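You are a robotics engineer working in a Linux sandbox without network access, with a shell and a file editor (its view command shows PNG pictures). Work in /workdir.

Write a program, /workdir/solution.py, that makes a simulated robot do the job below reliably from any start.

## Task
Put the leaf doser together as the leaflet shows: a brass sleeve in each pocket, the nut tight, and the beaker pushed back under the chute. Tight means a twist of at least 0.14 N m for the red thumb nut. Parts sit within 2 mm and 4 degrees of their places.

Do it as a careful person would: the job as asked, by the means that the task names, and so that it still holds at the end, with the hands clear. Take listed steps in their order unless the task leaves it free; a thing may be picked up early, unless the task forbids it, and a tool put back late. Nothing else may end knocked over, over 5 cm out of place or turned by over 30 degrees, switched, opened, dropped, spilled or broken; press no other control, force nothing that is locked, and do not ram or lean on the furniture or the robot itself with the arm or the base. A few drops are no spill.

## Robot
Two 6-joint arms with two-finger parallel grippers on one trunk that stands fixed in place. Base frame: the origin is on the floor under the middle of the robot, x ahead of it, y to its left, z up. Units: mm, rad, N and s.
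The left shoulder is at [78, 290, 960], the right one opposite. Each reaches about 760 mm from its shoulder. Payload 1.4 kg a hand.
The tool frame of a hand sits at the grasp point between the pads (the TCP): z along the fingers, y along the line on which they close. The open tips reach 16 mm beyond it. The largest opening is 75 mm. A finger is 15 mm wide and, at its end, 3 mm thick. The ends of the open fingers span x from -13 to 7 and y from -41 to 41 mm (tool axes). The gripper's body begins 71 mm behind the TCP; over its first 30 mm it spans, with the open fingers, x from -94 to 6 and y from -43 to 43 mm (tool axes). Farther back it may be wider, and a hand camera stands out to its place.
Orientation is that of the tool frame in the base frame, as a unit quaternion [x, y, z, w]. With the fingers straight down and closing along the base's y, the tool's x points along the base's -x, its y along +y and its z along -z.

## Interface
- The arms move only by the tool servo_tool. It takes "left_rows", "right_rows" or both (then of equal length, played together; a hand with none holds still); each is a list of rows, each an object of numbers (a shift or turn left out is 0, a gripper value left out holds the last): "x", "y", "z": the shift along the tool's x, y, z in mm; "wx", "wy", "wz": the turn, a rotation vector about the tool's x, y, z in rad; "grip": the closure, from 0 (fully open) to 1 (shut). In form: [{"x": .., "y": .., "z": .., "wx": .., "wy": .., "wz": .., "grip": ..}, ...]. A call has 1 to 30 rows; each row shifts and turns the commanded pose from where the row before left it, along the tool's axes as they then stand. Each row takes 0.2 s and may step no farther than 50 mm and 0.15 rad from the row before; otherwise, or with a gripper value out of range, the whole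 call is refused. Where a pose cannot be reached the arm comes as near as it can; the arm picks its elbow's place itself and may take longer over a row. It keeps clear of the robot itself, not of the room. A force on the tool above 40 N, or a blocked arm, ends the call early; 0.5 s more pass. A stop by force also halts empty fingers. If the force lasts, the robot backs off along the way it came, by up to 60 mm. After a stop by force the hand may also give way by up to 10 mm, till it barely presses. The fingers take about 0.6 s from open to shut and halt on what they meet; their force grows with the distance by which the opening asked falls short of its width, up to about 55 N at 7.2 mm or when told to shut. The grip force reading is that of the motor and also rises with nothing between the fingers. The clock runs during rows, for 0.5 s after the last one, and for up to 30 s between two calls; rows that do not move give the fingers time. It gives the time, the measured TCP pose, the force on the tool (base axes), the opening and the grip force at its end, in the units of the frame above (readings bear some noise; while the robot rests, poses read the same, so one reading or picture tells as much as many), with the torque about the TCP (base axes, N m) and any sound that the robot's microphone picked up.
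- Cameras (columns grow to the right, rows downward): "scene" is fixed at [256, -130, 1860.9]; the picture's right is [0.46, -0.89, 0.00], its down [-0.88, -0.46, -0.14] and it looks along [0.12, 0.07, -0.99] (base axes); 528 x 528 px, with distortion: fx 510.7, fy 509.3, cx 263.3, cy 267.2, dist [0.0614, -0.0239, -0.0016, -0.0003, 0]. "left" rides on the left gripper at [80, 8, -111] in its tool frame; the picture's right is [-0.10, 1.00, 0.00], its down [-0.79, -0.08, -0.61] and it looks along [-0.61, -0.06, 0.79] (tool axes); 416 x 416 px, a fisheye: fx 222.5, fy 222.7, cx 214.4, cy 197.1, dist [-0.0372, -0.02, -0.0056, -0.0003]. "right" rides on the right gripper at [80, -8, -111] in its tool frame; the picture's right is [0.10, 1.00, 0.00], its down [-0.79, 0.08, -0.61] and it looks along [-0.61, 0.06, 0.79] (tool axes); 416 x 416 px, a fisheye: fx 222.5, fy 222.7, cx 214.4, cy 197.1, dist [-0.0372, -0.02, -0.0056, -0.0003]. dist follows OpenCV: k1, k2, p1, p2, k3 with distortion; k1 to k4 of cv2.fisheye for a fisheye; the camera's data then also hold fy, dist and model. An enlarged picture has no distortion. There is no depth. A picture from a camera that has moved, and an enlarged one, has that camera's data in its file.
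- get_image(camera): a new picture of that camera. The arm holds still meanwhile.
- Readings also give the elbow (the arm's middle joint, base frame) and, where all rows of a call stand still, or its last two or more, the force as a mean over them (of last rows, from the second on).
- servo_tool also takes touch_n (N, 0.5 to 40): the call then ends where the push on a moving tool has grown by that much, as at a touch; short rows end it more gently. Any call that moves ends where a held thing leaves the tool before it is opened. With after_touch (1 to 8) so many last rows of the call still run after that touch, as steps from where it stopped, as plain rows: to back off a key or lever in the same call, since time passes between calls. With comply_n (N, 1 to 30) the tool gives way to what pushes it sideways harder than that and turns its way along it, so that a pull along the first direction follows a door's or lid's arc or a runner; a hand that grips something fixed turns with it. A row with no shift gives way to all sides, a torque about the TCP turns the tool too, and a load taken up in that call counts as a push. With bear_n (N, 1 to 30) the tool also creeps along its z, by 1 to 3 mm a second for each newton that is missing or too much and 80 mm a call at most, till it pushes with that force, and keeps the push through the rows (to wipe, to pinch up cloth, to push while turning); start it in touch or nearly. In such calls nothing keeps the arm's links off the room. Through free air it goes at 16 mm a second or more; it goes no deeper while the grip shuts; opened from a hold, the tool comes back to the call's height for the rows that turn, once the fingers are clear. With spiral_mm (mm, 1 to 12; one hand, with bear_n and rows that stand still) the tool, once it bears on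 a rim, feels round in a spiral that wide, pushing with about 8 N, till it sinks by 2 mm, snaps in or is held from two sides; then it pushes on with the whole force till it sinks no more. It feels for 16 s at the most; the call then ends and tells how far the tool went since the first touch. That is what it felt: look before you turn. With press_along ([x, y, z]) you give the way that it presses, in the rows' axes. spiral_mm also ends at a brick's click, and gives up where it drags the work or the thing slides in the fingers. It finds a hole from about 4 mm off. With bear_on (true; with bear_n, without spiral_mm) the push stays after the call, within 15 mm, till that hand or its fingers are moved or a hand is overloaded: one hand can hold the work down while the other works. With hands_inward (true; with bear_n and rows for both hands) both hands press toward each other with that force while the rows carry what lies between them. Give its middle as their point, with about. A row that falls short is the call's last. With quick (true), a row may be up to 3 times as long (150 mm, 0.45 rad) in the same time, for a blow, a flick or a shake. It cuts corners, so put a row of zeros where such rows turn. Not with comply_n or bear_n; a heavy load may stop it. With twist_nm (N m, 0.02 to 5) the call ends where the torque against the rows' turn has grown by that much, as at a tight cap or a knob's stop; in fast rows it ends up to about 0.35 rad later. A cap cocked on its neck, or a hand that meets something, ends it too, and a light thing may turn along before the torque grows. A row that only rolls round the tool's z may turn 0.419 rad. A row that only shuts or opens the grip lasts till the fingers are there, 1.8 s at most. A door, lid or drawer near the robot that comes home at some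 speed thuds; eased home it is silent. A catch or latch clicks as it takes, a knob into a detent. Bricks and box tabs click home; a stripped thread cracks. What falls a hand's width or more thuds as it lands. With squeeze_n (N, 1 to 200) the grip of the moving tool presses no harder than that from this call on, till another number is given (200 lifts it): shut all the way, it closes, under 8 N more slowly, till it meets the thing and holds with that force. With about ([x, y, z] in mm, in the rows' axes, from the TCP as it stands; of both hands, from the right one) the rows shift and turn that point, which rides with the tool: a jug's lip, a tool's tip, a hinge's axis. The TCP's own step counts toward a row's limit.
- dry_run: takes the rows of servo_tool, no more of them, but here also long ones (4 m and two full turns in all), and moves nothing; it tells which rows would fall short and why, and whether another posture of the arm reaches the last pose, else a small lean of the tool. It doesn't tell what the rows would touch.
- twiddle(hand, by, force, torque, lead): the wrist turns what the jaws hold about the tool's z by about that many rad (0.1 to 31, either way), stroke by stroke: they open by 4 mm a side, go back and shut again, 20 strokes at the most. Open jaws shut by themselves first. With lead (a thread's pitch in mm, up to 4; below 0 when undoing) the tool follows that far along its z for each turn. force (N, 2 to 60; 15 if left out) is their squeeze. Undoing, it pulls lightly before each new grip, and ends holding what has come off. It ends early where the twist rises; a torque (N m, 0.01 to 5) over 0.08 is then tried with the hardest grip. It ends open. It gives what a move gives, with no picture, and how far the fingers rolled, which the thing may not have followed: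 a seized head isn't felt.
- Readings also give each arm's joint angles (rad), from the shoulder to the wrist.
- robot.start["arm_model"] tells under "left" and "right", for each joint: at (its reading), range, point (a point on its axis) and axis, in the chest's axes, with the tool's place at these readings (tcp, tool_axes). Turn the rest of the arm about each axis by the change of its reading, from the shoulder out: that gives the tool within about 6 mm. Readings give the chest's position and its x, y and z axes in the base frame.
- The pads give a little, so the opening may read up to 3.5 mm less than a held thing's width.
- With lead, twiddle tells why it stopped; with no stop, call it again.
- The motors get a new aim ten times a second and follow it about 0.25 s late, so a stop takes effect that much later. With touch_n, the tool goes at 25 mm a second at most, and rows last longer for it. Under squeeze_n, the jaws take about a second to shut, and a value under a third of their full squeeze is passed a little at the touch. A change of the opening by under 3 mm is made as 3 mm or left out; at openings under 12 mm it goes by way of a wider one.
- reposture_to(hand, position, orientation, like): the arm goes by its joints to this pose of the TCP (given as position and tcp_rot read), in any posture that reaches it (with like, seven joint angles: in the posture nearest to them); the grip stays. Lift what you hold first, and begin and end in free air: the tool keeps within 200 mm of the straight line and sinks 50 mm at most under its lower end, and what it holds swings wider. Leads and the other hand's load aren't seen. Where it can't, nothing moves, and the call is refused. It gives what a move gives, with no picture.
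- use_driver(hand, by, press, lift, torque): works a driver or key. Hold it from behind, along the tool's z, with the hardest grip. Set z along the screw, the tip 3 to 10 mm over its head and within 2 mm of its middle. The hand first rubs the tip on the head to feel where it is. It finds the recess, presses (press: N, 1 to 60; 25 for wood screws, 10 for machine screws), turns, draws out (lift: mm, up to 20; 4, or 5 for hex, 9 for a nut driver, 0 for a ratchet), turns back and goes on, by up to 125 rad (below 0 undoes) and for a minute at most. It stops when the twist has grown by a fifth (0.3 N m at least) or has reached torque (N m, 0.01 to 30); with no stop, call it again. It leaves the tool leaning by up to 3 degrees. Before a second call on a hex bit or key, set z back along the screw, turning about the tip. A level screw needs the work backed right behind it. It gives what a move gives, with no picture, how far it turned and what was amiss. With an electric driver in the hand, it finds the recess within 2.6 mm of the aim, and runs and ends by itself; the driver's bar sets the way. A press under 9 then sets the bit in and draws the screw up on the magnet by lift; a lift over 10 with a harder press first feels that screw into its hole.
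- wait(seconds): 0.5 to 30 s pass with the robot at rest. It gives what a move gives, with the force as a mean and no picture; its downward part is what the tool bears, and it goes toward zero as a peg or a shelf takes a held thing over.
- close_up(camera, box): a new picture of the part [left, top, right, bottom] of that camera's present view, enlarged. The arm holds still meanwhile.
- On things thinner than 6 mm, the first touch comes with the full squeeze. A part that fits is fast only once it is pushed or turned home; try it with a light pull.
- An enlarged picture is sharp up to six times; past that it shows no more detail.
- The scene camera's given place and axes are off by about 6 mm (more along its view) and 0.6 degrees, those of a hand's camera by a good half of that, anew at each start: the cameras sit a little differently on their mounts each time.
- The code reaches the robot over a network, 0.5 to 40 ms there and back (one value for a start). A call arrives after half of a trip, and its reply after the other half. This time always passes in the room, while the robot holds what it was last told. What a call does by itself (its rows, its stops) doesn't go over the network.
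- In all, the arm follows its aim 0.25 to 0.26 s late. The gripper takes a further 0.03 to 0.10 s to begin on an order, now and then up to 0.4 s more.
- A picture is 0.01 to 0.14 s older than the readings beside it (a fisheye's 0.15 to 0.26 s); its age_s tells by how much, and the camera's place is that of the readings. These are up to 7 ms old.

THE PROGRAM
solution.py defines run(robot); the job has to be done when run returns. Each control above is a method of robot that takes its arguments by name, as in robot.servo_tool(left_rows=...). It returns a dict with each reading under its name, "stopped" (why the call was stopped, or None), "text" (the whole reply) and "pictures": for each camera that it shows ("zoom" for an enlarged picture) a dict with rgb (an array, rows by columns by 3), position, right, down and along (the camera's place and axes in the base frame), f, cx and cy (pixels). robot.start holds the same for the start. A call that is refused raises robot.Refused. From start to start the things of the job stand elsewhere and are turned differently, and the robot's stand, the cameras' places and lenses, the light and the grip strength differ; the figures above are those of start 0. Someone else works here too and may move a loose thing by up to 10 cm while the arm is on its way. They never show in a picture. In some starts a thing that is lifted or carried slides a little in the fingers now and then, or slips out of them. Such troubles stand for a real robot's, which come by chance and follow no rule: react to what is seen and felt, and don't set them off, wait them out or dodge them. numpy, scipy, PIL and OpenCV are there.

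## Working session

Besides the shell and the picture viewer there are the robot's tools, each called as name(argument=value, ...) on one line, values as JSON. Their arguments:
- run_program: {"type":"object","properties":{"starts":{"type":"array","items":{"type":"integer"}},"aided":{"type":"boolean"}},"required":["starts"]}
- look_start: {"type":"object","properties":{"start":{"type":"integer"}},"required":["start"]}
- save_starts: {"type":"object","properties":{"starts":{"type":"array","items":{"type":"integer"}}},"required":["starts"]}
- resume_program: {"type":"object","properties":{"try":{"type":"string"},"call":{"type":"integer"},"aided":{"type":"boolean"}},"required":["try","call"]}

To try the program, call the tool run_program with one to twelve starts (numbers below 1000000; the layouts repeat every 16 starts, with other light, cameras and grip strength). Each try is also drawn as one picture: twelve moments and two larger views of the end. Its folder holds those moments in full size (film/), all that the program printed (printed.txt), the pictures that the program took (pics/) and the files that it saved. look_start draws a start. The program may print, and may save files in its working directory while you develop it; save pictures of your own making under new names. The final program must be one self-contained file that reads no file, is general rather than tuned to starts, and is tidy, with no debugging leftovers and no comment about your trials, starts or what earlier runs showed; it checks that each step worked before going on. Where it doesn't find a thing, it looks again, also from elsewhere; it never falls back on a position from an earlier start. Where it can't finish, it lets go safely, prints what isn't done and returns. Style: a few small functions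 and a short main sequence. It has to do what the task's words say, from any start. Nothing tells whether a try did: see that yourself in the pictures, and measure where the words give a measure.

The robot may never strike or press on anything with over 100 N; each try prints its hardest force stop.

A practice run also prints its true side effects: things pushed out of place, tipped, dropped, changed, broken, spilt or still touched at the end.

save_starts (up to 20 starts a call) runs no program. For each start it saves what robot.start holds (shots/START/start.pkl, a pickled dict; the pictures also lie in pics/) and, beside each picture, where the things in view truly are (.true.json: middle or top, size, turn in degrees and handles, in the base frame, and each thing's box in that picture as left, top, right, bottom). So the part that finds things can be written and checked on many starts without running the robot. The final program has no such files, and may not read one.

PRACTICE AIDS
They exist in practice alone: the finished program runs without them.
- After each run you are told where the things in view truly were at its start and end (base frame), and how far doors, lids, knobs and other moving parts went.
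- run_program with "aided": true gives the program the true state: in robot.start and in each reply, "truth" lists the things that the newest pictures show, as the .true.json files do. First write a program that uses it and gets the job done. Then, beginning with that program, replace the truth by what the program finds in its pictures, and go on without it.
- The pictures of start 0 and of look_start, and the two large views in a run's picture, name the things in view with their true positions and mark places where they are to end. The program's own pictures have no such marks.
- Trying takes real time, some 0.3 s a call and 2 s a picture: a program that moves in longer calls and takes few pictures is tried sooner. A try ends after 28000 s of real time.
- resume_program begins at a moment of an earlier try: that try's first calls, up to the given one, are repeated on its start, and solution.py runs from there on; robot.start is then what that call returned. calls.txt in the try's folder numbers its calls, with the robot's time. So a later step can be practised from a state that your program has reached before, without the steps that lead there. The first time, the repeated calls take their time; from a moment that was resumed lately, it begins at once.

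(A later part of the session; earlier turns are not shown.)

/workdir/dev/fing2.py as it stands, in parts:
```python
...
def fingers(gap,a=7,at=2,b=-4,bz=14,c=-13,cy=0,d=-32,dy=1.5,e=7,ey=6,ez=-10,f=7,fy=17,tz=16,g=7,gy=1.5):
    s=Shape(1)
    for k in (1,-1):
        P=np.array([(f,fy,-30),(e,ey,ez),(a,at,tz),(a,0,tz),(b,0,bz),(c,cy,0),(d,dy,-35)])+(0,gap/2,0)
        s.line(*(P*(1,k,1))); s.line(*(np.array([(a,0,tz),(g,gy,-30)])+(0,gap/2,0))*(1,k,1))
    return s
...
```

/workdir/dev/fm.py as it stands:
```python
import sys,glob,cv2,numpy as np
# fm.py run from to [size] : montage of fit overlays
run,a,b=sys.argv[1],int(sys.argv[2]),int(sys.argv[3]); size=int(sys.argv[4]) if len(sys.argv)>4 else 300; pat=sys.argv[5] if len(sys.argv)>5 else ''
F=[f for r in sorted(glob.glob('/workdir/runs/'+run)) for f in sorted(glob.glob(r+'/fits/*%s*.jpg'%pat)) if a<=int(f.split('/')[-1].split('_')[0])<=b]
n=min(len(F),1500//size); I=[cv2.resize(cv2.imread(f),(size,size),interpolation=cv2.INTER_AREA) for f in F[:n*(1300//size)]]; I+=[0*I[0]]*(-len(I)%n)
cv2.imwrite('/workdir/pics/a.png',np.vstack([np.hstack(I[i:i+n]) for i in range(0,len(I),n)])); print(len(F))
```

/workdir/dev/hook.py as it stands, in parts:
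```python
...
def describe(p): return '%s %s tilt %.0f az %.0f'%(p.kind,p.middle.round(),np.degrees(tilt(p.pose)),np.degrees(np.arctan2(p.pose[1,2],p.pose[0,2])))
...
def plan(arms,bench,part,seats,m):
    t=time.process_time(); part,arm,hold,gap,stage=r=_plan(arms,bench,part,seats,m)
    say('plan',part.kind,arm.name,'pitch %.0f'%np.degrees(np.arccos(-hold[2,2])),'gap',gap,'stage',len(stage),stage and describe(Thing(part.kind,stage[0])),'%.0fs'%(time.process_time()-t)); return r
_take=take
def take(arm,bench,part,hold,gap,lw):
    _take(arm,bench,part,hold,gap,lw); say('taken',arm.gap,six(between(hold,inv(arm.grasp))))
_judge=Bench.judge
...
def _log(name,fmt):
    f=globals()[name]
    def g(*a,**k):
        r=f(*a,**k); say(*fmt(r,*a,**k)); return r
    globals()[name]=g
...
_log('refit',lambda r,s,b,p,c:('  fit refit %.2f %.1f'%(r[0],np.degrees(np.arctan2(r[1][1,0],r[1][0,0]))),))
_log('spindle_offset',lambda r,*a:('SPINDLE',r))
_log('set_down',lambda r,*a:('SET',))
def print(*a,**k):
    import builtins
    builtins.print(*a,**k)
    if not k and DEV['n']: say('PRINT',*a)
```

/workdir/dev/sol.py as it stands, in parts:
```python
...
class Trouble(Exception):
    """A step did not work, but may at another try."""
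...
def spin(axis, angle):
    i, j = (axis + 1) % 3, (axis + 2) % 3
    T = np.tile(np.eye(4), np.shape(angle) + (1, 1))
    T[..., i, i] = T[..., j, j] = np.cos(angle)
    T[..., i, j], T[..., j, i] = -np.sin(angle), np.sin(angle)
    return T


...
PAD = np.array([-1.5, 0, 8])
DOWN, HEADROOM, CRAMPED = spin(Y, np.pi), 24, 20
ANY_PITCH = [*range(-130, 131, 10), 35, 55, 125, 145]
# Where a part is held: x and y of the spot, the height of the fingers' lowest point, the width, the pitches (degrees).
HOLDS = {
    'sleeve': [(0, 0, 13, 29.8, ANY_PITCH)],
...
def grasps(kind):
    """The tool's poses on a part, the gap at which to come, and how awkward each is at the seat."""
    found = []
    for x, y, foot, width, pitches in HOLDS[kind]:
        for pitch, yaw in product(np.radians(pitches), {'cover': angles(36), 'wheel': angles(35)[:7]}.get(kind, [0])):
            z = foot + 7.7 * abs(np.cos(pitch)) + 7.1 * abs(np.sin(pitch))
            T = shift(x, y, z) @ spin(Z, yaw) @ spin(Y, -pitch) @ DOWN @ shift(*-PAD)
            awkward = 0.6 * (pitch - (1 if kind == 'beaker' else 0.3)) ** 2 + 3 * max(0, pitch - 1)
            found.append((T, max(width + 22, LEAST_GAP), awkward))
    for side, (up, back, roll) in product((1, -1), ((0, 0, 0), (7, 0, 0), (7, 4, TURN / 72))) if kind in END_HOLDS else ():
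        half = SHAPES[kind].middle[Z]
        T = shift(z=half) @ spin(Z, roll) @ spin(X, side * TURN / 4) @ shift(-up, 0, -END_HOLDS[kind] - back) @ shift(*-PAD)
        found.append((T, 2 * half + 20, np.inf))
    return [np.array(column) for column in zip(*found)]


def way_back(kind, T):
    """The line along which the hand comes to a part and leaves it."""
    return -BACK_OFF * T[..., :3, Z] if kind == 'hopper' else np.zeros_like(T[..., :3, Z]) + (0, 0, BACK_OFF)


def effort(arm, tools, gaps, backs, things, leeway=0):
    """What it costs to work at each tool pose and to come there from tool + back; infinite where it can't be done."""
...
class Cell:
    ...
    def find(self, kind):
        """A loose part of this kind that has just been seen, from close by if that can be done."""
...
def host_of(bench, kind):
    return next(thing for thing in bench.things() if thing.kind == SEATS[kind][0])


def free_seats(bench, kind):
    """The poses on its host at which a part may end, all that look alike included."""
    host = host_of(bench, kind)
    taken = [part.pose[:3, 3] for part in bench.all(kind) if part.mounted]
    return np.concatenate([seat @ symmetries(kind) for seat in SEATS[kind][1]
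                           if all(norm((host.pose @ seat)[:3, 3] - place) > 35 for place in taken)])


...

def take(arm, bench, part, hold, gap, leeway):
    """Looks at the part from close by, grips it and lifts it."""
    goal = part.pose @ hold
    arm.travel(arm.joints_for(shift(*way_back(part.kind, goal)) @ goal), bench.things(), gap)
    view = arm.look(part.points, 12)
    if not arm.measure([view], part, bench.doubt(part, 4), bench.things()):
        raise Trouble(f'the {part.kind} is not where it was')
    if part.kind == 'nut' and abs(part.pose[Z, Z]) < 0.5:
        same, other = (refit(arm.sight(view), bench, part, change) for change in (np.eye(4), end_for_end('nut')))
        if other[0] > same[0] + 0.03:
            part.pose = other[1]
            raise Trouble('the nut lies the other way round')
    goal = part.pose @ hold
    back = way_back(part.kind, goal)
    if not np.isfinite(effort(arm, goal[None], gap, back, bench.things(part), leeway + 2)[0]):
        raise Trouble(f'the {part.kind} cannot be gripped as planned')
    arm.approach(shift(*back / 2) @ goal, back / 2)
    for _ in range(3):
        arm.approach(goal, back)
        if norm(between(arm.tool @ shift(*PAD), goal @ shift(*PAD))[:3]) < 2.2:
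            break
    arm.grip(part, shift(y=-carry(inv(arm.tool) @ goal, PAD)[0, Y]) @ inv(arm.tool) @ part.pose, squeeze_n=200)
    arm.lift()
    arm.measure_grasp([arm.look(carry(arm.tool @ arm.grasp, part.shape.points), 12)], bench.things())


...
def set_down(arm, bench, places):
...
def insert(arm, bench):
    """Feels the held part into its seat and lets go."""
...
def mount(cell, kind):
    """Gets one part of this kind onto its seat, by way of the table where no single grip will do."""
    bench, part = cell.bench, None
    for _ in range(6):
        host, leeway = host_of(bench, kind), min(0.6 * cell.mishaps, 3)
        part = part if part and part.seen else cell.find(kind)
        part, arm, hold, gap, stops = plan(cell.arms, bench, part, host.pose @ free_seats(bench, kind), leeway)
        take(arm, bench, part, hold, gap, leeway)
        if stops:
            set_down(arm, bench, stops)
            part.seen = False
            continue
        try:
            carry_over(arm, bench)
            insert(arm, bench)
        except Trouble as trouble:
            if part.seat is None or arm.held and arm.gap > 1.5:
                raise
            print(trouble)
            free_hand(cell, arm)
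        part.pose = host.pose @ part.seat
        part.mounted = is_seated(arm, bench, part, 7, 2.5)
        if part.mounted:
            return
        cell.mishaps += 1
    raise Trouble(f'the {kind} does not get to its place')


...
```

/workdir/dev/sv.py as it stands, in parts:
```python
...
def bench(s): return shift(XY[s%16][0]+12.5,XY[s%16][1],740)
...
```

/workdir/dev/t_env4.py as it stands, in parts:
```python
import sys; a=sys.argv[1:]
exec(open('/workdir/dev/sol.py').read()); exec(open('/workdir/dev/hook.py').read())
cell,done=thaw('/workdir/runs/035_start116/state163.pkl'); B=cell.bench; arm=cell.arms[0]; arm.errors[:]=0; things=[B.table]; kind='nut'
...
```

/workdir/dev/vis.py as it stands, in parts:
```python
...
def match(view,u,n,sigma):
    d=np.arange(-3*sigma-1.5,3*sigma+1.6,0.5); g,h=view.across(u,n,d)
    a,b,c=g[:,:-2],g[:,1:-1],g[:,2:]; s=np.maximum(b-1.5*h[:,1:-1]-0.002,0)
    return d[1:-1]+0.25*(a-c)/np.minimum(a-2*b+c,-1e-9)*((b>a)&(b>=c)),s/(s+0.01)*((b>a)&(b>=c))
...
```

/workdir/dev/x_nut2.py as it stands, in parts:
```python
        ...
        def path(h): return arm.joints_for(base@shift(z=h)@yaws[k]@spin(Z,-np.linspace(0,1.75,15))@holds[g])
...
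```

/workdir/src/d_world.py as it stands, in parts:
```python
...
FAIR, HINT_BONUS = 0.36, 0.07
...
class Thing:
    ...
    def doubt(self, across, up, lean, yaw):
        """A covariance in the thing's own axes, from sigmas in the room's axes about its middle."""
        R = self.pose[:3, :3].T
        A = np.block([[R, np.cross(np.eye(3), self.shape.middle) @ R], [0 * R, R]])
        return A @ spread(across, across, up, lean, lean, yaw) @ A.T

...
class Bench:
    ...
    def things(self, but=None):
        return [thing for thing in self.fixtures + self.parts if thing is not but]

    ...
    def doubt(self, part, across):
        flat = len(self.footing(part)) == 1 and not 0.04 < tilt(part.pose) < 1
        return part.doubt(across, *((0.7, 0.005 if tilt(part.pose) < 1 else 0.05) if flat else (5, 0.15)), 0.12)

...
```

View /workdir/pics/a.png

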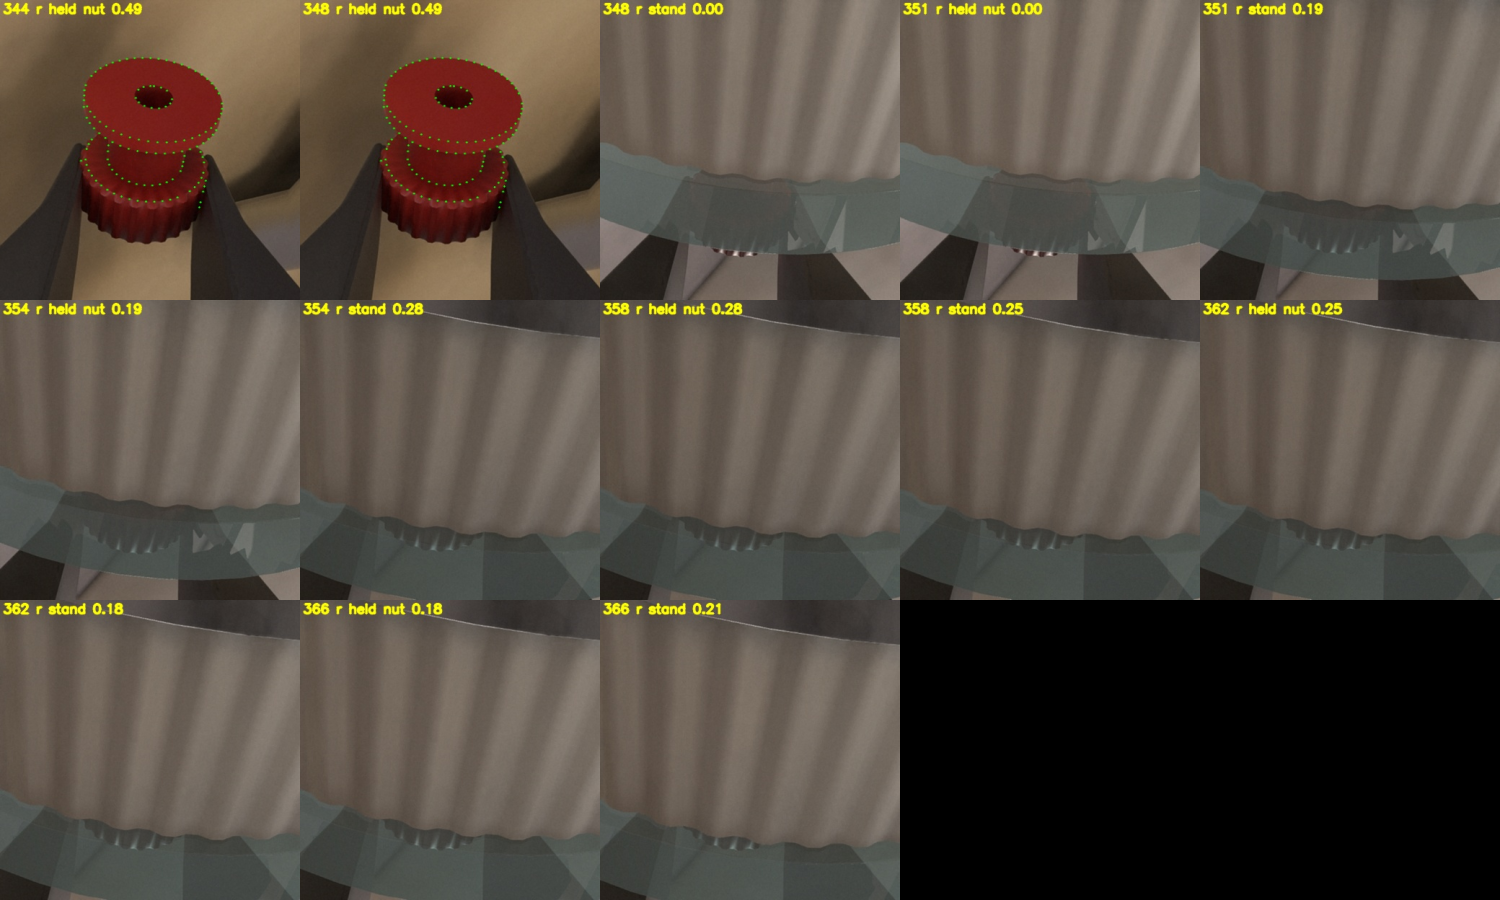

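```bash
cd /workdir; cat > dev/t_pitch.py <<'E'
import glob,re,collections,sys
S=collections.defaultdict(list)
for run in sorted(glob.glob('/workdir/runs/0[3-9]*')):
    if not glob.glob(run+'/log.txt'): continue
    cur=None
    for l in open(run+'/log.txt'):
        m=re.match(r' *(\d+) plan (\w+) (\w+) pitch (\d+) gap \S+ stage (\d)',l)
        if m: cur=dict(k=m[2],p=int(m[4]),n=0,f=[],run=run[14:]+':'+m[1],on=False) if m[5]=='0' else None
        elif cur:
            if 'HIGH' in l or 'taken' in l: cur['on']=True
            if 'LOOK' in l: cur['n']+=1
            m=re.match(r' *\d+ +fit [lr] (stand|wheel|cover|hopper) +([\d.]+)',l)
            if m and cur['on']: cur['f'].append(float(m[2]))
            if ' END ' in l: S[cur['k'],cur['p']//10*10].append((cur['n'],'True' in l,max(cur['f'][:3]+[0]),cur['run'])); cur=None
for (k,p),v in sorted(S.items()):
    print(k,p,'n',len(v),'looks %.1f'%(sum(x[0] for x in v)/len(v)),'max',max(x[0] for x in v),'bad',sum(not x[1] for x in v),'host fit %.2f'%(sum(x[2] for x in v)/len(v)),[x[3] for x in v][:3] if p>=70 else '')
E
python3 dev/t_pitch.py
```

```text
beaker 50 n 19 looks 2.0 max 2 bad 0 host fit 0.48 
chute 30 n 7 looks 2.0 max 2 bad 0 host fit 0.64 
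chute 40 n 3 looks 2.0 max 2 bad 0 host fit 0.61 
chute 50 n 8 looks 2.0 max 2 bad 0 host fit 0.59 
chute 60 n 2 looks 2.0 max 2 bad 0 host fit 0.63 
cover 40 n 15 looks 2.1 max 3 bad 0 host fit 0.61 
cover 50 n 5 looks 2.2 max 3 bad 0 host fit 0.56 
hopper 40 n 4 looks 2.0 max 2 bad 0 host fit 0.57 
hopper 50 n 7 looks 2.0 max 2 bad 0 host fit 0.58 
hopper 60 n 8 looks 2.1 max 3 bad 0 host fit 0.59 
lid 50 n 11 looks 2.0 max 2 bad 0 host fit 0.58 
lid 60 n 6 looks 2.0 max 2 bad 0 host fit 0.61 
lid 70 n 2 looks 2.0 max 2 bad 0 host fit 0.58 ['039_start154:560', '041_start186:547']
nut 40 n 5 looks 2.4 max 4 bad 0 host fit 0.62 
nut 50 n 8 looks 3.0 max 6 bad 0 host fit 0.67 
nut 60 n 3 looks 2.0 max 2 bad 0 host fit 0.61 
nut 80 n 1 looks 2.0 max 2 bad 0 host fit 0.48 ['041_start170:326']
nut 90 n 1 looks 2.0 max 2 bad 0 host fit 0.55 ['039_start154:347']
nut 100 n 1 looks 5.0 max 5 bad 0 host fit 0.28 ['041_start186:337']
sleeve 30 n 15 looks 2.0 max 2 bad 0 host fit 0.61 
sleeve 40 n 24 looks 2.1 max 3 bad 0 host fit 0.58 
sleeve 50 n 44 looks 2.1 max 3 bad 0 host fit 0.56 
sleeve 60 n 7 looks 2.3 max 3 bad 0 host fit 0.53 
sleeve 70 n 10 looks 2.2 max 3 bad 0 host fit 0.52 ['039_start108:116', '039_start138:159', '039_start138:232']
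wheel 30 n 1 looks 2.0 max 2 bad 0 host fit 0.62 
wheel 40 n 10 looks 2.1 max 3 bad 0 host fit 0.63 
wheel 50 n 4 looks 2.0 max 2 bad 0 host fit 0.63 
wheel 60 n 5 looks 4.0 max 11 bad 0 host fit 0.63 
```

```bash
cd /workdir; python3 - <<'E'
import sys; sys.path.insert(0,'dev'); from ed import sub
sub('f',"+ 3 * max(0, pitch - 1)\n","+ 3 * max(0, pitch - 1)\n            awkward += 2 * CRAMPED * (pitch > BLIND_PITCH)\n")
sub('f',"DOWN, HEADROOM, CRAMPED = spin(Y, np.pi), 24, 20\n","DOWN, HEADROOM, CRAMPED = spin(Y, np.pi), 24, 20\n# Beyond this pitch the hand camera hangs too low to see the seat.\nBLIND_PITCH = 1.48\n")
sub('h','''def take(arm, bench, part, hold, gap, leeway):
    """Looks at the part from close by, grips it and lifts it."""
''','''def look_before_taking(arm, bench, part, hold, gap, leeway):
    """Measures the part from close by; tells whether the planned grasp still stands."""
''')
sub('h','''            part.pose = other[1]
            raise Trouble('the nut lies the other way round')
    goal = part.pose @ hold
    back = way_back(part.kind, goal)
    if not np.isfinite(effort(arm, goal[None], gap, back, bench.things(part), leeway + 2)[0]):
        raise Trouble(f'the {part.kind} cannot be gripped as planned')
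    arm.approach''','''            part.pose = other[1]
            return False
    goal = part.pose @ hold
    return np.isfinite(effort(arm, goal[None], gap, way_back(part.kind, goal), bench.things(part), leeway + 2)[0])


def take(arm, bench, part, hold):
    """Grips the part, lifts it and sees how it lies in the fingers."""
    goal = part.pose @ hold
    back = way_back(part.kind, goal)
    arm.approach''')
sub('i','''    bench, part = cell.bench, None
    for _ in range(6):
        host, leeway = host_of(bench, kind), min(0.6 * cell.mishaps, 3)
        part = part if part and part.seen else cell.find(kind)
        part, arm, hold, gap, stops = plan(cell.arms, bench, part, host.pose @ free_seats(bench, kind), leeway)
        take(arm, bench, part, hold, gap, leeway)
        if stops:
            set_down(arm, bench, stops)
            part.seen = False
            continue
''','''    bench, wanted = cell.bench, None
    for _ in range(8):
        host, leeway = host_of(bench, kind), min(0.6 * cell.mishaps, 3)
        wanted = wanted if wanted and wanted.seen else cell.find(kind)
        part, arm, hold, gap, stops = plan(cell.arms, bench, wanted, host.pose @ free_seats(bench, kind), leeway)
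        if not look_before_taking(arm, bench, part, hold, gap, leeway):
            continue
        take(arm, bench, part, hold)
        if stops:
            set_down(arm, bench, stops)
            wanted = None
            continue
''')
s=open('dev/hook.py').read()
s=s.replace("def take(arm,bench,part,hold,gap,lw):\n    _take(arm,bench,part,hold,gap,lw)","def take(arm,bench,part,hold):\n    _take(arm,bench,part,hold)")
s=s.replace("_log('spindle_offset'","_log('look_before_taking',lambda r,a,b,p,*k:('  fit near' if r else 'REPLAN',describe(p)))\n_log('spindle_offset'")
open('dev/hook.py','w').write(s)
E
grep -n "seen" src/*.py | grep -v '"""'; grep -v ' app ' runs/041_start163/log.txt | awk '$1>=176 && $1<=200' | cut -c1-170;  grep -v ' app ' runs/041_start162/log.txt | awk '$1>=385 && $1<=425' | cut -c1-170
```

```text
src/d_world.py:43:        self.seat, self.mounted, self.seen = None, False, True
src/g_cell.py:34:    seen = wide.camera @ C
src/g_cell.py:35:    bench = Bench(shift(*seen[:2, 3], BOARD_TOP) @ spin(Z, np.arctan2(seen[Y, X], seen[X, X])))
src/g_cell.py:152:            raise Hopeless(f'the {kind} is nowhere to be seen')
src/h_job.py:164:        views, seen = [arm.look(seat.points, 35)], Thing(part.kind, seat.pose)
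src/h_job.py:166:        if arm.measure(views, seen, seen.doubt(2, 5, .03, .03), others):
src/h_job.py:167:            pose, off = seen.pose, seen.middle - seat.middle
src/h_job.py:170:    part.pose, part.seen = seat.pose if pose is None else pose, pose is not None
src/h_job.py:281:        if not beaker.seen or norm(between(home, beaker.pose)[1:3]) > 7:
src/i_main.py:19:        wanted = wanted if wanted and wanted.seen else cell.find(kind)
177   fit l held sleeve 0.57 [-1.6 -0.4  0.2 -0.6  1.7 -0. ] sd [3.1 1.  2.5 1.7 4.6 1.7] -> [0.7 0.2 0.1 0.6 0.5 1.7]
177   fit l stand 0.42 [ 0.3  1.4  0.1  0.1 -0.   0.1] sd [3.8 3.9 3.1 0.5 0.5 0.6] -> [0.4 0.4 0.2 0.2 0.2 0.3]
177   fit l wheel 0.48 [-0.2 -0.1 -0.2 -0.   0.1  0. ] sd [0.4 0.4 0.3 0.2 0.2 2.9] -> [0.2 0.1 0.1 0.1 0.1 0.2]
177 HIGH [-2.2 -1.1 39. ]
179   fit l held sleeve 0.53 [-0.3  0.3  0.   0.5 -0.2 -0. ] sd [3.1 1.  2.5 1.7 4.6 1.7] -> [0.8 0.2 0.1 0.7 0.5 1.7]
179   fit l wheel 0.53 [ 0.3 -0.2  0.6  0.1 -0.1  0.1] sd [0.8 0.7 1.  0.2 0.3 2.9] -> [0.2 0.3 0.1 0.1 0.1 0.2]
179 LOOK [-1.8 -0.3 35. ]
181   fit l held sleeve 0.46 [ 0.  -0.1  0.2 -0.1  0.3  0. ] sd [3.1 1.  2.5 1.7 4.6 1.7] -> [2.1 0.3 0.1 0.7 0.4 1.7]
181   fit l wheel 0.41 [-0.6  0.3 -0.1  0.  -0.   0. ] sd [0.7 0.7 0.9 0.2 0.3 2.9] -> [0.4 0.4 0.1 0.1 0.2 0.3]
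181 LOOK [-0.3  0.5 20.5]
184   fit l wheel 0.53 [ 0.8 -0.6  1.5 -0.  -0.1  0. ] sd [1.1 1.  1.3 0.2 0.3 0.3] -> [0.2 0.2 0.1 0.1 0.1 0.2]
184   fit l sleeve 0.42 [ 0.3 -0.1  0.1  0.1  1.2  0. ] sd [2.1 2.1 5.  1.7 1.7 1.7] -> [1.9 0.6 0.7 1.1 0.7 1.7]
184 END sleeve True
184 ===== put the sleeve in place 8 154
186 update 2s sleeve [640. 361. 746.] tilt 3 az -126 -> sleeve [632. 358. 755.] tilt 10 az 34 0.37 missing []
186 plan sleeve left pitch 55 gap 51.8 stage 0 [] 1s
188   fit l sleeve 0.57 [16.6  5.1 -9.9  3.9 -6.5  0.1] sd [5.3 5.  5.7 8.6 8.6 6.9] -> [0.4 0.1 0.2 0.4 0.3 6.9]
188 PRINT the sleeve cannot be gripped as planned
191 update 2s sleeve [642. 362. 742.] tilt 3 az 12 -> sleeve [632. 359. 754.] tilt 6 az 124 0.43 missing []
191 plan sleeve left pitch 50 gap 51.8 stage 0 [] 1s
193   fit l sleeve 0.59 [  8.7  -3.  -12.5   6.6  -0.4  -0. ] sd [5.5 5.7 5.7 8.6 8.6 6.9] -> [0.5 0.1 0.2 0.3 0.3 6.9]
200   fit l held sleeve 0.62 [ 1.3  0.1  1.4  0.2  1.2 -0. ] sd [3.1 1.  2.5 1.7 4.6 1.7] -> [0.4 0.1 0.1 0.4 0.3 1.7]
200 taken 28.4 [ 2.1 -0.   0.6  0.4 -1.3 -0.2]
386 twist -1.22 30 0.27
388   fit l cover 0.49 [-0.4 -0.2  0.3 -0.1  0.  -0. ] sd [1.6 2.1 1.9 0.6 0.5 0.6] -> [0.4 0.3 0.2 0.2 0.2 0.4]
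388   fit l nut 0.53 [ 0.6 -0.6 -0.  -0.2 -0.1  0. ] sd [0.6 0.5 2.  0.6 0.6 0.7] -> [0.5 0.3 0.2 0.5 0.5 0.7]
388 NUT 0.28
389 ===== put the hopper in place 13 190
393 update 8s hopper [ 536. -330.  761.] tilt 72 az -93 -> hopper [ 517. -322.  772.] tilt 70 az -94 0.61 missing []
393 plan hopper right pitch 60 gap 40 stage 0 [] 1s
395   fit r hopper 0.30 [-11.2  -8.   -0.9   0.7   1.9  -0.5] sd [8.8 6.5 6.7 3.5 6.3 3.7] -> [0.9 0.5 0.2 0.3 0.3 3.1]
401   fit r held hopper 0.06 [-19.4   1.    5.2   0.5   9.   -0.1] sd [15.1  3.5  6.1  1.7  6.9  1.7] -> [5.8 1.2 3.  0.6 3.5 1.7]
401 PRINT the hopper is not in the fingers
405 update 6s hopper [ 526. -365.  788.] tilt 0 az 0 -> hopper [ 534. -328.  763.] tilt 71 az -93 0.66 missing []
405 plan hopper right pitch 54 gap 40 stage 0 [] 1s
407   fit r hopper 0.73 [-0.5 -1.6 -1.5 -0.2 -0.5 -0. ] sd [ 9.4 10.3  5.8  8.5  7.3  8.5] -> [0.5 0.3 0.2 0.2 0.2 8.4]
412   fit r held hopper 0.60 [-1.  -2.1 -1.5 -1.7 -0.6 -0.6] sd [9.4 3.4 2.8 1.7 4.6 1.7] -> [0.3 0.2 0.1 0.2 0.2 1.6]
412 taken 3.0 [-3.4 -1.5  0.3 -1.5  0.6  1.3]
416   fit r held hopper 0.64 [ 0.   0.1 -0.  -0.1  0.  -0. ] sd [9.5 3.5 2.8 1.7 4.6 1.7] -> [0.3 0.2 0.1 0.2 0.2 1.6]
416   fit r stand 0.10 [ 1.6  3.2  2.1  0.3 -0.3  0.2] sd [7.1 6.8 5.  0.8 0.9 0.8] -> [2.8 2.6 2.2 0.5 0.4 0.7]
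416   fit r cover 0.55 [ 2.3  1.5  5.4  0.9 -0.3 -0.5] sd [5.1 5.  5.  0.8 0.9 0.9] -> [0.3 0.3 0.3 0.2 0.2 0.3]
416 HIGH [-5.7 -1.4 20.1]
417   fit r nut 0.47 [ 0.9  0.1 -0.7 -0.1 -0.  -0. ] sd [1.6 1.6 1.1 0.3 0.3 0.7] -> [0.2 0.2 0.3 0.2 0.2 0.7]
417 SPINDLE [ 0.4 -0.4  0. ]
419   fit r held hopper 0.65 [ 0.1  0.3 -0.1  0.1 -0.1 -0. ] sd [9.5 3.5 2.7 1.7 4.6 1.7] -> [0.4 0.3 0.1 0.2 0.2 1.6]
419   fit r cover 0.56 [-0.3 -0.1 -0.2  0.   0.  -0. ] sd [0.9 0.8 0.9 0.3 0.3 0.5] -> [0.4 0.4 0.4 0.2 0.2 0.4]
419 LOOK [-2.3 -1.2 19.7]
421   fit r held hopper 0.65 [ 0.2  0.3 -0.1  0.2 -0.1  0. ] sd [9.5 3.5 2.8 1.7 4.6 1.7] -> [0.5 0.3 0.1 0.2 0.2 1.6]
421   fit r cover 0.56 [-0.5 -0.  -0.3 -0.   0.   0.1] sd [0.9 0.9 1.1 0.3 0.3 0.5] -> [0.5 0.4 0.5 0.2 0.2 0.4]
421 LOOK [0.3 0.1 8.8]
```

```bash
cd /workdir; cat > dev/t_near.py <<'E'
import glob,re,collections,numpy as np
S=collections.defaultdict(list)
for run in sorted(glob.glob('/workdir/runs/0[23-9]*')):
    if not glob.glob(run+'/log.txt') or int(run[14:17])<28: continue
    L=open(run+'/log.txt').read().split('\n')
    for i,l in enumerate(L):
        if ' plan ' in l:
            m=re.match(r' *(\d+) +fit [lr] (\w+) +([\d.]+) \[([^\]]*)\]',L[i+1])
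            if not m: continue
            nxt=next((x for x in L[i+2:] if 'taken' in x or 'PRINT' in x),'')
            S[m[2]].append((float(m[3]),'taken' in nxt,run[14:]+':'+m[1],np.linalg.norm([float(x) for x in m[4].split()[:3]]),nxt[4:60]))
for k,v in S.items():
    ok=sorted(x[0] for x in v if x[1]); print(k,len(ok),'low ok:',ok[:8])
    for x in v:
        if (not x[1] and x[0]>=.3) or (x[1] and x[0]<.4): print('    %.2f %s %s shift %.0f %s'%x)
E
python3 dev/t_near.py
```

```text
wheel 61 low ok: [0.56, 0.57, 0.57, 0.58, 0.58, 0.59, 0.6, 0.6]
    0.64 False 028_start0:39 shift 3 PRINT wheel: the wheel is not in the fingers; trying aga
    0.65 False 035_start113:60 shift 2 PRINT the wheel is not in the fingers
cover 66 low ok: [0.57, 0.57, 0.58, 0.59, 0.6, 0.61, 0.61, 0.61]
    0.69 False 033_start90:209 shift 3 PRINT stopped in row 8 (right hand): the held thing left
nut 65 low ok: [0.42, 0.44, 0.45, 0.48, 0.48, 0.48, 0.48, 0.49]
    0.40 False 041_start170:304 shift 7 PRINT the nut lies the other way round
    0.40 False 041_start170:309 shift 7 PRINT the nut lies the other way round
chute 58 low ok: [0.45, 0.47, 0.47, 0.49, 0.49, 0.5, 0.5, 0.51]
    0.59 False 033_start919:53 shift 7 PRINT the arm fell short
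    0.51 False 039_start108:47 shift 6 PRINT the chute is not in the fingers
    0.60 False 039_start151:54 shift 4 PRINT the arm fell short
sleeve 307 low ok: [0.52, 0.55, 0.55, 0.56, 0.57, 0.57, 0.57, 0.57]
    0.58 False 030_start49:172 shift 16 PRINT the sleeve cannot be gripped as planned
    0.74 False 030_start60:157 shift 3 PRINT stopped in row 7 (left hand): the held thing left 
    0.70 False 031_start67:105 shift 1 PRINT stopped in row 10 (left hand): the held thing left
    0.65 False 031_start67:157 shift 9 PRINT the sleeve cannot be gripped as planned
    0.62 False 031_start74:190 shift 5 PRINT stopped in row 6 (left hand): the held thing left 
    0.57 False 041_start163:188 shift 20 PRINT the sleeve cannot be gripped as planned
    0.70 False 041_start164:84 shift 4 PRINT the sleeve is not in the fingers
hopper 76 low ok: [0.43, 0.45, 0.45, 0.46, 0.46, 0.47, 0.47, 0.48]
    0.63 False 030_start60:433 shift 2 PRINT the hopper is not in the fingers
    0.43 False 031_start67:434 shift 7 PRINT the hopper is not in the fingers
    0.62 False 031_start74:515 shift 4 PRINT the hopper is not in the fingers
    0.64 False 031_start74:527 shift 11 PRINT the hopper is not in the fingers
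    0.52 False 031_start74:540 shift 26 PRINT the hopper cannot be gripped as planned
    0.56 False 034_start102:385 shift 7 PRINT the hopper is not in the fingers
    0.68 False 034_start106:716 shift 4 PRINT the hopper is not in the fingers
    0.54 False 034_start99:479 shift 3 PRINT the hopper is not in the fingers
    0.68 False 039_start154:525 shift 6 PRINT the hopper is not in the fingers
    0.30 False 041_start162:395 shift 14 PRINT the hopper is not in the fingers
lid 48 low ok: [0.46, 0.49, 0.5, 0.5, 0.52, 0.52, 0.52, 0.52]
beaker 50 low ok: [0.54, 0.56, 0.56, 0.57, 0.57, 0.57, 0.57, 0.59]
```

```bash
cd /workdir; python3 - <<'E'
import sys; sys.path.insert(0,'dev'); from ed import sub
sub('h',"bench.doubt(part, 4), bench.things()):","bench.doubt(part, 4), bench.things(), FAIR):")
E
awk '$1>=80 && $1<=104' runs/041_start164/log.txt | cut -c1-170; sed -n '84,90p' runs/041_start164/calls.txt | cut -c1-200; python3 dev/fm.py 041_start164 82 96 300;  awk '$1>=521 && $1<=536' runs/039_start154/log.txt | cut -c1-170
```

```text
 80   fit l stand 0.54 [-0.6 -0.  -0.   0.1  0.  -0.2] sd [3.2 2.1 2.7 0.4 0.6 0.3] -> [0.3 0.5 0.8 0.2 0.2 0.2]
 80   fit refit 0.37 -100.0
 80   fit refit 0.37 -98.3
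 80   fit refit 0.37 -87.8
 80   fit refit 0.71 -71.8
 80   fit refit 0.70 -71.6
 80   fit refit 0.70 -71.3
 80   fit refit 0.37 -57.6
 80   fit refit 0.38 -44.7
 80   fit refit 0.38 -42.6
 80 WHEEL -0.2
 80 ===== put the sleeve in place 4 98
 82 update 2s sleeve [431. 387. 755.] tilt 0 az -118 -> sleeve [432. 388. 758.] tilt 14 az -120 0.58 missing []
 82 plan sleeve left pitch 35 gap 51.8 stage 0 [] 3s
 84   fit l sleeve 0.70 [-3.3  1.  -1.2  0.7 13.  -0.1] sd [5.9 6.2 5.4 8.5 8.6 7. ] -> [0.3 0.1 0.2 0.3 0.3 7. ]
 85   app [-0.1 -0.6  0.2] q [-3.1 -1.   1.8 -2.   3.5  2.1] F [0.6, -0.4, 1.8]
 86   app [-0.4  1.  -1. ] q [ 2.9  2.1  3.  -7.6 -1.5  6.1] F [0.1, -0.7, 0.7]
 89   fit l held sleeve 0.02 [13.1 -0.   5.6 -0.  -4.4 -0. ] sd [6.6 1.  6.  1.7 6.9 1.7] -> [2.4 0.9 5.  1.7 2.5 1.7]
 89 PRINT the sleeve is not in the fingers
 93 update 3s sleeve [433. 391. 755.] tilt 0 az 0 -> sleeve [491. 317. 755.] tilt 0 az 173 0.57 missing []
 93 plan sleeve left pitch 35 gap 51.8 stage 0 [] 4s
 95   fit l sleeve 0.73 [-0.9  4.5  0.7  0.4 -0.3  0.1] sd [5.6 5.  2.9 0.7 0.7 6.9] -> [0.3 0.1 0.2 0.2 0.2 6.9]
 96   app [-0.6  0.3 -1. ] q [ 1.2  1.2  3.7 -5.6 -2.   3.9] F [-0.1, -0.4, 1.3]
 97   app [-0.9  0.2 -0.7] q [-0.8  1.4 -1.3  4.9  3.   1.9] F [0.7, -0.7, 1.4]
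100   fit l held sleeve 0.58 [ 1.3 -0.1  0.8 -0.  -0.2 -0. ] sd [3.1 1.  2.5 1.7 4.6 1.7] -> [0.3 0.1 0.1 0.2 0.2 1.7]
100 taken 28.8 [ 2.5  0.   0.  -0.2  0.4  0.2]
102   app [ 0.5  0.3 -2.5] q [ 0.2  7.1 -2.8  0.8  1.3  3.4] F [0.0, -0.2, 0.6]
104   fit l held sleeve 0.64 [ 0.5  0.  -0.4  0.2  0.6 -0. ] sd [3.1 1.  2.5 1.7 4.6 1.7] -> [0.4 0.1 0.2 0.3 0.3 1.7]
104   fit l stand 0.62 [-0.4 -3.3  0.3 -0.5  0.1  0.1] sd [4.1 3.5 2.9 0.5 0.6 0.8] -> [0.3 0.3 0.3 0.1 0.1 0.2]
104   fit l wheel 0.53 [-0.4  0.4  0.2 -0.1  0.   0.1] sd [0.4 0.4 0.4 0.2 0.2 2.9] -> [0.2 0.2 0.2 0.1 0.1 0.3]
104 HIGH [ 0.9  1.4 40.5]
84 228.5 s close_up
85 232.3 s servo_tool
86 236.2 s servo_tool
87 237.8 s servo_tool
88 240.3 s servo_tool
89 240.3 s close_up
90 243.6 s servo_tool
5
521 ===== put the hopper in place 11 294
523 update 5s hopper [ 583. -510.  762.] tilt 71 az 90 -> hopper [ 583. -513.  761.] tilt 72 az 90 0.60 missing []
523 plan hopper right pitch 66 gap 40 stage 0 [] 1s
525   fit r hopper 0.68 [ 2.2  3.2  3.9  0.3 -0.9  0.4] sd [9.  7.3 5.1 3.6 6.4 3.6] -> [0.5 0.3 0.3 0.3 0.6 3. ]
526   app [ 4.2 -3.6 10.9] q [ -3.8  -8.7  -7.  -18.   -2.5  -2.2] F [-1.3, 0.7, 3.5]
527   app [-2.7  1.5 -6.7] q [ 2.1  6.6  2.6 10.6 -2.   1.5] F [-1.7, 0.2, 1.8]
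528   app [-1.6 -0.5 -3.7] q [-1.9  6.6  2.6 -3.4  1.  -0.5] F [-2.8, 0.0, 1.1]
529   app [-0.6 -1.  -2.1] q [-1.9  1.6 -4.4 13.6  0.  -2.5] F [-2.1, 0.6, 1.0]
532   fit r held hopper 0.07 [ 5.6  1.5  8.   0.8 -0.  -0.3] sd [14.9  3.5  6.1  1.7  6.9  1.7] -> [3.9 2.7 1.6 1.3 1.4 1.7]
532 PRINT the hopper is not in the fingers
536 update 8s hopper [ 595. -468.  788.] tilt 0 az 0 -> hopper [ 605. -519.  761.] tilt 72 az 62 0.63 missing []
536 plan hopper right pitch 66 gap 40 stage 0 [] 0s
```

View /workdir/pics/a.png

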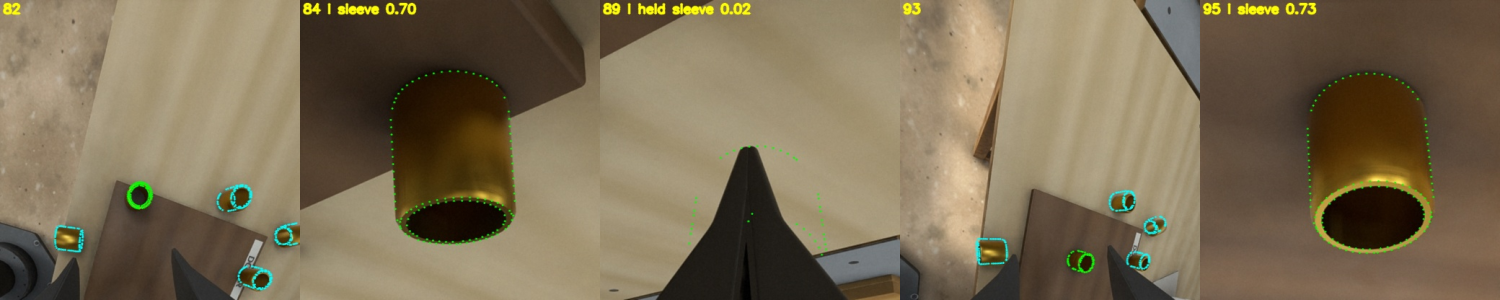

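```bash
cd /workdir; ls runs/041_start162/pics | tail -4; cat runs/041_start162/printed.txt | head -5; for r in runs/041_*; do echo "${r:9} $(awk '/put the cover/{k="C"} /put the nut/{k=""} /put the hopper/{k="H"} /put the lid/{k="L"} /push the beaker/{k=""} /LOOK/{last=$0} /SPINDLE/{sp=$0} / END /{if(k!=""){sub(/.*LOOK/,"",last); printf "%s%s ",k,last}} END{sub(/.*SPINDLE/,"",sp); print " SP" sp}' $r/log.txt)"; done; cat dev/t_stack3.py | head -40
```

```text
531_zoom.json
531_zoom.png
533_zoom.json
533_zoom.png
the hopper is not in the fingers
DONE
start160 C [-0.4 -0.4  1.5] H [-0.3 -0.3  7.4] L [0.4 0.3 0.3]  SP [ 0.5 -0.1  0. ]
start161 C [ 0.2 -0.   0.8] H [ 0.4 -0.6  6.8] L [0.4 1.1 0.1]  SP [-0.1 -0.1  0. ]
start162 C [-0.7 -0.   1.7] H [0.3 0.1 8.8] L [ 0.3 -1.  -0.1]  SP [ 0.4 -0.4  0. ]
start163 C [-0.3  0.3  2.3] H [-0.1  1.1  8.1] L [-0.2 -0.7  0.7]  SP [-0.2 -1.   0. ]
start164 C [-0.5 -0.3  2.4] H [0.2 1.2 7.8] L [0.4 0.7 0.1]  SP [-0.2 -0.1  0. ]
start165 C [-0.6  0.2  6. ] H [0.7 1.2 4.6] L [ 0.1 -0.4  0.1]  SP [ 0.1 -0.8  0. ]
start166 C [-0.3 -0.2  1.8] H [0.6 0.7 7.9] L [0.6 0.7 0.1]  SP [-0.2 -0.7  0. ]
start167 C [ 0.2 -0.   2.3] H [0.1 1.1 6.8] L [ 0.5 -0.1  0.3]  SP [ 0.  -0.4  0. ]
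start170 C [-1.2 -0.2  2.6] H [0.5 0.2 7.5] L [0.6 0.2 0.4]  SP [ 0.3 -0.6  0. ]
start186 C [-0.5 -0.3  0.5] H [ 1.1 -0.   7.2] L [ 1.4 -0.1  0.5]  SP [-0.2  0.1  0. ]
__name__='x'; exec(open('/workdir/dev/t_bias.py').read())
def flat(off,ray): return (off-ray*off[2]/ray[2])[:2]
for d in sorted(glob.glob('/workdir/runs/03[45]_*')):
    n0=n1=None
    for l in open(d+'/log.txt'):
        if 'plan hopper' in l: n0=int(l.split()[0])
        if 'END hopper True' in l: n1=int(l.split()[0])
    if n1 is None: continue
    out=[]
    for f in sorted(glob.glob(d+'/fits/*_cover.pkl')):
        n=int(f.split('/')[-1][:3])
        if not n0<n<=n1: continue
        h=pickle.load(open(f,'rb')); V=views(h); nut=Thing('nut',shift(z=12.4)); cov=[c for c in covers(h) if c[0] is not SHAPES['nut']]
        C=fit(V,nut.shape,h['C']@nut.pose,nut.doubt(1.5,1,.003,.01),cov)[0]; m=carry(inv(h['C'])@C,nut.shape.middle)[0]; eye=inv(h['C'])[:3,3]
        out.append('%s z%.1f a%.2f'%(-flat(m-nut.middle,m-eye).round(1),(m-nut.middle)[2],agreement(V[0],nut.shape,C,cov)))
    tr={t['name']:(t['centre'][:2],t['yaw']) for n,name,kw,r in pickle.load(open(d+'/log.pkl','rb')) for t in r.get('truth') or []}
    p=pickle.load(open(sorted(glob.glob(d+'/fits/%03d_*hopper.pkl'%n1))[-1],'rb')); m=carry(inv(h['C'])@p['C'],SHAPES['hopper'].middle)[0]
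    print(d[-12:],*out,'| hop',flat(m-SHAPES['hopper'].middle-(40,0,12),m-eye).round(1))
    if tr: print('      ',*[(k,tr[k]) for k in ('red thumb nut','wheel cover','steel hopper','hopper lid')])
```

```bash
cd /workdir; for s in 163 164 165 167 186 162; do echo == $s; awk '/put the hopper/{f=1} /push the beaker/{f=0} /taken/{g=1} / END /{if(f)print; g=0} f&&g&&/ app |LOOK|HIGH|SPINDLE/' runs/041_start$s/log.txt | cut -c1-110; done
```

```text
== 163
435   app [-2.8 -1.1 -6.7] q [ 0.4  2.9  5.2 15.4 -0.7  6.7] F [4.4, 2.3, -0.3]
437 HIGH [-1.9 -1.3 21.1]
438 SPINDLE [-0.2 -1.   0. ]
439   app [-0.8  0.3 -5.5] q [-0.1  5.1  6.1 -0.6  3.4  3.9] F [4.0, 2.1, 0.1]
440 LOOK [-1.4 -0.2 17.3]
441   app [0.  0.4 1.6] q [-0.2 -0.1 -4.8  3.1  2.6  1.3] F [5.2, 1.5, -0.9]
442 LOOK [-0.1  1.1  8.1]
446 END hopper True
457   app [-1.3  1.6  0.2] q [ 4.   1.8 -6.4  8.6 -2.  -1.3] F [3.6, 1.6, 0.5]
459 HIGH [-0.3 -1.5 22.5]
460   app [-0.  -1.7 -0.2] q [-2.5 -1.8  1.7  2.9 -0.1  1.6] F [4.1, 3.2, 0.6]
461 LOOK [-0.3 -1.9 13.7]
462   app [0.7 0.  2.7] q [-0.2 -2.7 -0.4 -4.9 -0.8 -0.4] F [4.1, 2.9, 1.8]
463 LOOK [-0.2 -0.7  0.7]
466 END lid True
== 164
429   app [-1.1  0.  -1.8] q [ 1.9  0.5  2.4  3.3 -2.7 -0.3] F [3.3, 3.2, 1.1]
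431 HIGH [-2.4  0.7 24.6]
432 SPINDLE [-0.2 -0.1  0. ]
433   app [ 0.2 -0.4 -2.1] q [-0.6  0.3  6.9 -5.6  0.5 -3.2] F [4.5, 3.1, 0.4]
434 LOOK [ 0.5 -1.2 20.9]
435   app [0.2 0.9 0.4] q [ 1.5  1.5 -2.5 -0.9 -1.4 -0.9] F [3.6, 2.7, 0.5]
436 LOOK [0.2 1.2 7.8]
440 END hopper True
451   app [-0.7 -0.5 -1. ] q [-0.3  2.7 -5.4 10.3  0.8  0.7] F [3.1, 3.4, 0.7]
453 HIGH [-1.2 -3.8 21.7]
454   app [-0.7  0.8  1.1] q [ 2.8 -1.4 -0.5  0.3 -3.8  2.1] F [3.5, 2.7, 0.8]
455 LOOK [-1.1  0.8 14.2]
456   app [ 0.6 -0.1  1.8] q [-0.9 -3.2  2.4 -5.7  1.3 -1.5] F [2.9, 2.5, 1.5]
457 LOOK [0.4 0.7 0.1]
460 END lid True
== 165
453   app [-1.1 -0.8 -1.4] q [ -1.    5.6 -14.1  23.6   2.   -0.1] F [4.3, 2.8, -0.1]
455 HIGH [-0.7 -0.5 27.3]
456 SPINDLE [ 0.1 -0.8  0. ]
457   app [-0.8  0.2 -4.4] q [ 1.2  3.1  6.2 -0.3 -1.9  3.5] F [4.2, 1.6, -0.5]
458 LOOK [-1.8  0.9 18.2]
459   app [ 0.3  0.6 -1.4] q [-1.1  1.9  2.2 -3.9  6.3  1.4] F [2.7, 1.1, -0.4]
460 LOOK [0.7 1.2 4.6]
463 END hopper True
474   app [-1.   0.8  0.7] q [ 2.2 -3.2  3.  -0.9 -2.5  5.6] F [3.7, 1.7, 2.1]
476 HIGH [-0.4 -3.  22.3]
477   app [-0.6  0.2 -0.1] q [ 1.1 -0.4 -0.7  3.5 -1.9  2. ] F [4.7, 2.9, 1.5]
478 LOOK [-0.7  0.1 14.6]
479   app [ 0.8 -0.   2.2] q [-1.5 -1.8 -0.9 -4.5  3.3 -1.4] F [3.5, 1.6, 1.1]
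480 LOOK [ 0.1 -0.4  0.1]
483 END lid True
== 167
438   app [ 0.1 -0.6 -0.9] q [-0.1  4.8 -7.1  8.6 -2.2 -3.5] F [4.3, 1.6, 0.0]
440 HIGH [-1.3 -3.5 23.7]
441 SPINDLE [ 0.  -0.4  0. ]
442   app [-1.  -1.  -1.4] q [ 0.   2.5 -4.2 11.2 -2.2 -3.4] F [3.5, 1.6, 0.5]
443 LOOK [-0.8 -1.1 22.3]
444   app [ 0.2  0.8 -0.1] q [-0.1  0.2  1.2 -3.7  4.   1.1] F [3.7, 0.9, 0.0]
445 LOOK [0.1 1.1 6.8]
449 END hopper True
460   app [-1.6 -0.4  2.2] q [ 0.5 -6.7  1.2  4.6 -0.4  3.1] F [2.4, 1.9, 1.2]
462 HIGH [-2.1 -3.4 24.1]
463   app [ 0.1 -0.3 -2.5] q [-0.3  3.4  1.4  0.5 -0.9  0.1] F [3.5, 2.0, 0.9]
464 LOOK [-0.9  0.5 10.7]
465   app [0.2 0.4 2.2] q [-0.1 -0.7 -5.9  3.3  1.7  1.6] F [2.0, 0.6, 0.6]
466 LOOK [ 0.5 -0.1  0.3]
469 END lid True
== 186
534   app [-0.4 -2.  -4.4] q [-2.5  6.1 -4.3 13.6  0.7 -4.4] F [4.0, 2.2, -1.8]
536 HIGH [ 0.9 -7.5 19.3]
537 SPINDLE [-0.2  0.1  0. ]
538   app [-0.8 -0.5 -1.8] q [ 1.1  1.3 -0.5  6.6 -4.7 -3.3] F [4.8, 2.2, -0.7]
539 LOOK [-0.9 -1.5 20.7]
540   app [ 1.1 -1.1 -0.9] q [-2.4  2.9 -0.9 -2.8  1.  -1.7] F [3.3, 1.3, -0.4]
541 LOOK [ 1.1 -0.   7.2]
545 END hopper True
556   app [ 0.8 -1.4 -7.2] q [-1.3 11.2 -3.9  9.5 -4.5 -0.7] F [0.2, -0.4, 1.1]
558 HIGH [-0.  -3.1 16.5]
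559   app [-0.8  0.4 -3.3] q [-0.1  2.9  0.2  6.9  3.9  1.8] F [-0.5, -0.8, -0.4]
560 LOOK [-1.5 -0.6  8.9]
561   app [ 2.1 -1.2  1.9] q [-3.1  3.3 -8.2 -0.7  1.  -0.9] F [-0.6, 0.3, 0.7]
562 LOOK [ 1.4 -0.1  0.5]
565 END lid True
== 162
414   app [-2.8 -1.  -4.1] q [ 3.1  0.   5.4 11.1 -5.4  6.9] F [3.3, 2.1, -0.6]
416 HIGH [-5.7 -1.4 20.1]
417 SPINDLE [ 0.4 -0.4  0. ]
418   app [-2.  -0.9 -3.3] q [ 1.4  0.4  4.1  8.3 -0.7 -1.1] F [-0.1, -0.6, -1.5]
419 LOOK [-2.3 -1.2 19.7]
420   app [-0.2 -0.1  1.6] q [ 0.9 -2.2 -1.6  1.  -3.1  3. ] F [3.5, 3.9, -0.6]
421 LOOK [0.3 0.1 8.8]
427 END hopper True
441   app [ 2.5 -0.4  3.1] q [  1.    6.3 -16.5   4.4   0.3   4.2] F [2.7, -0.3, 1.9]
443 HIGH [ 1.5 -3.4 27.1]
444   app [-0.1 -0.1  0. ] q [ 0.6 -2.4  4.5 -5.  -2.7  1.3] F [2.8, -1.1, 0.9]
445 LOOK [ 0.1  0.7 14. ]
446   app [-0.3 -1.2  1.9] q [-5.5  1.2 -9.9  9.1  9.  -0.7] F [2.6, -1.3, 0.7]
447 LOOK [ 0.3 -1.  -0.1]
450 END lid True
```

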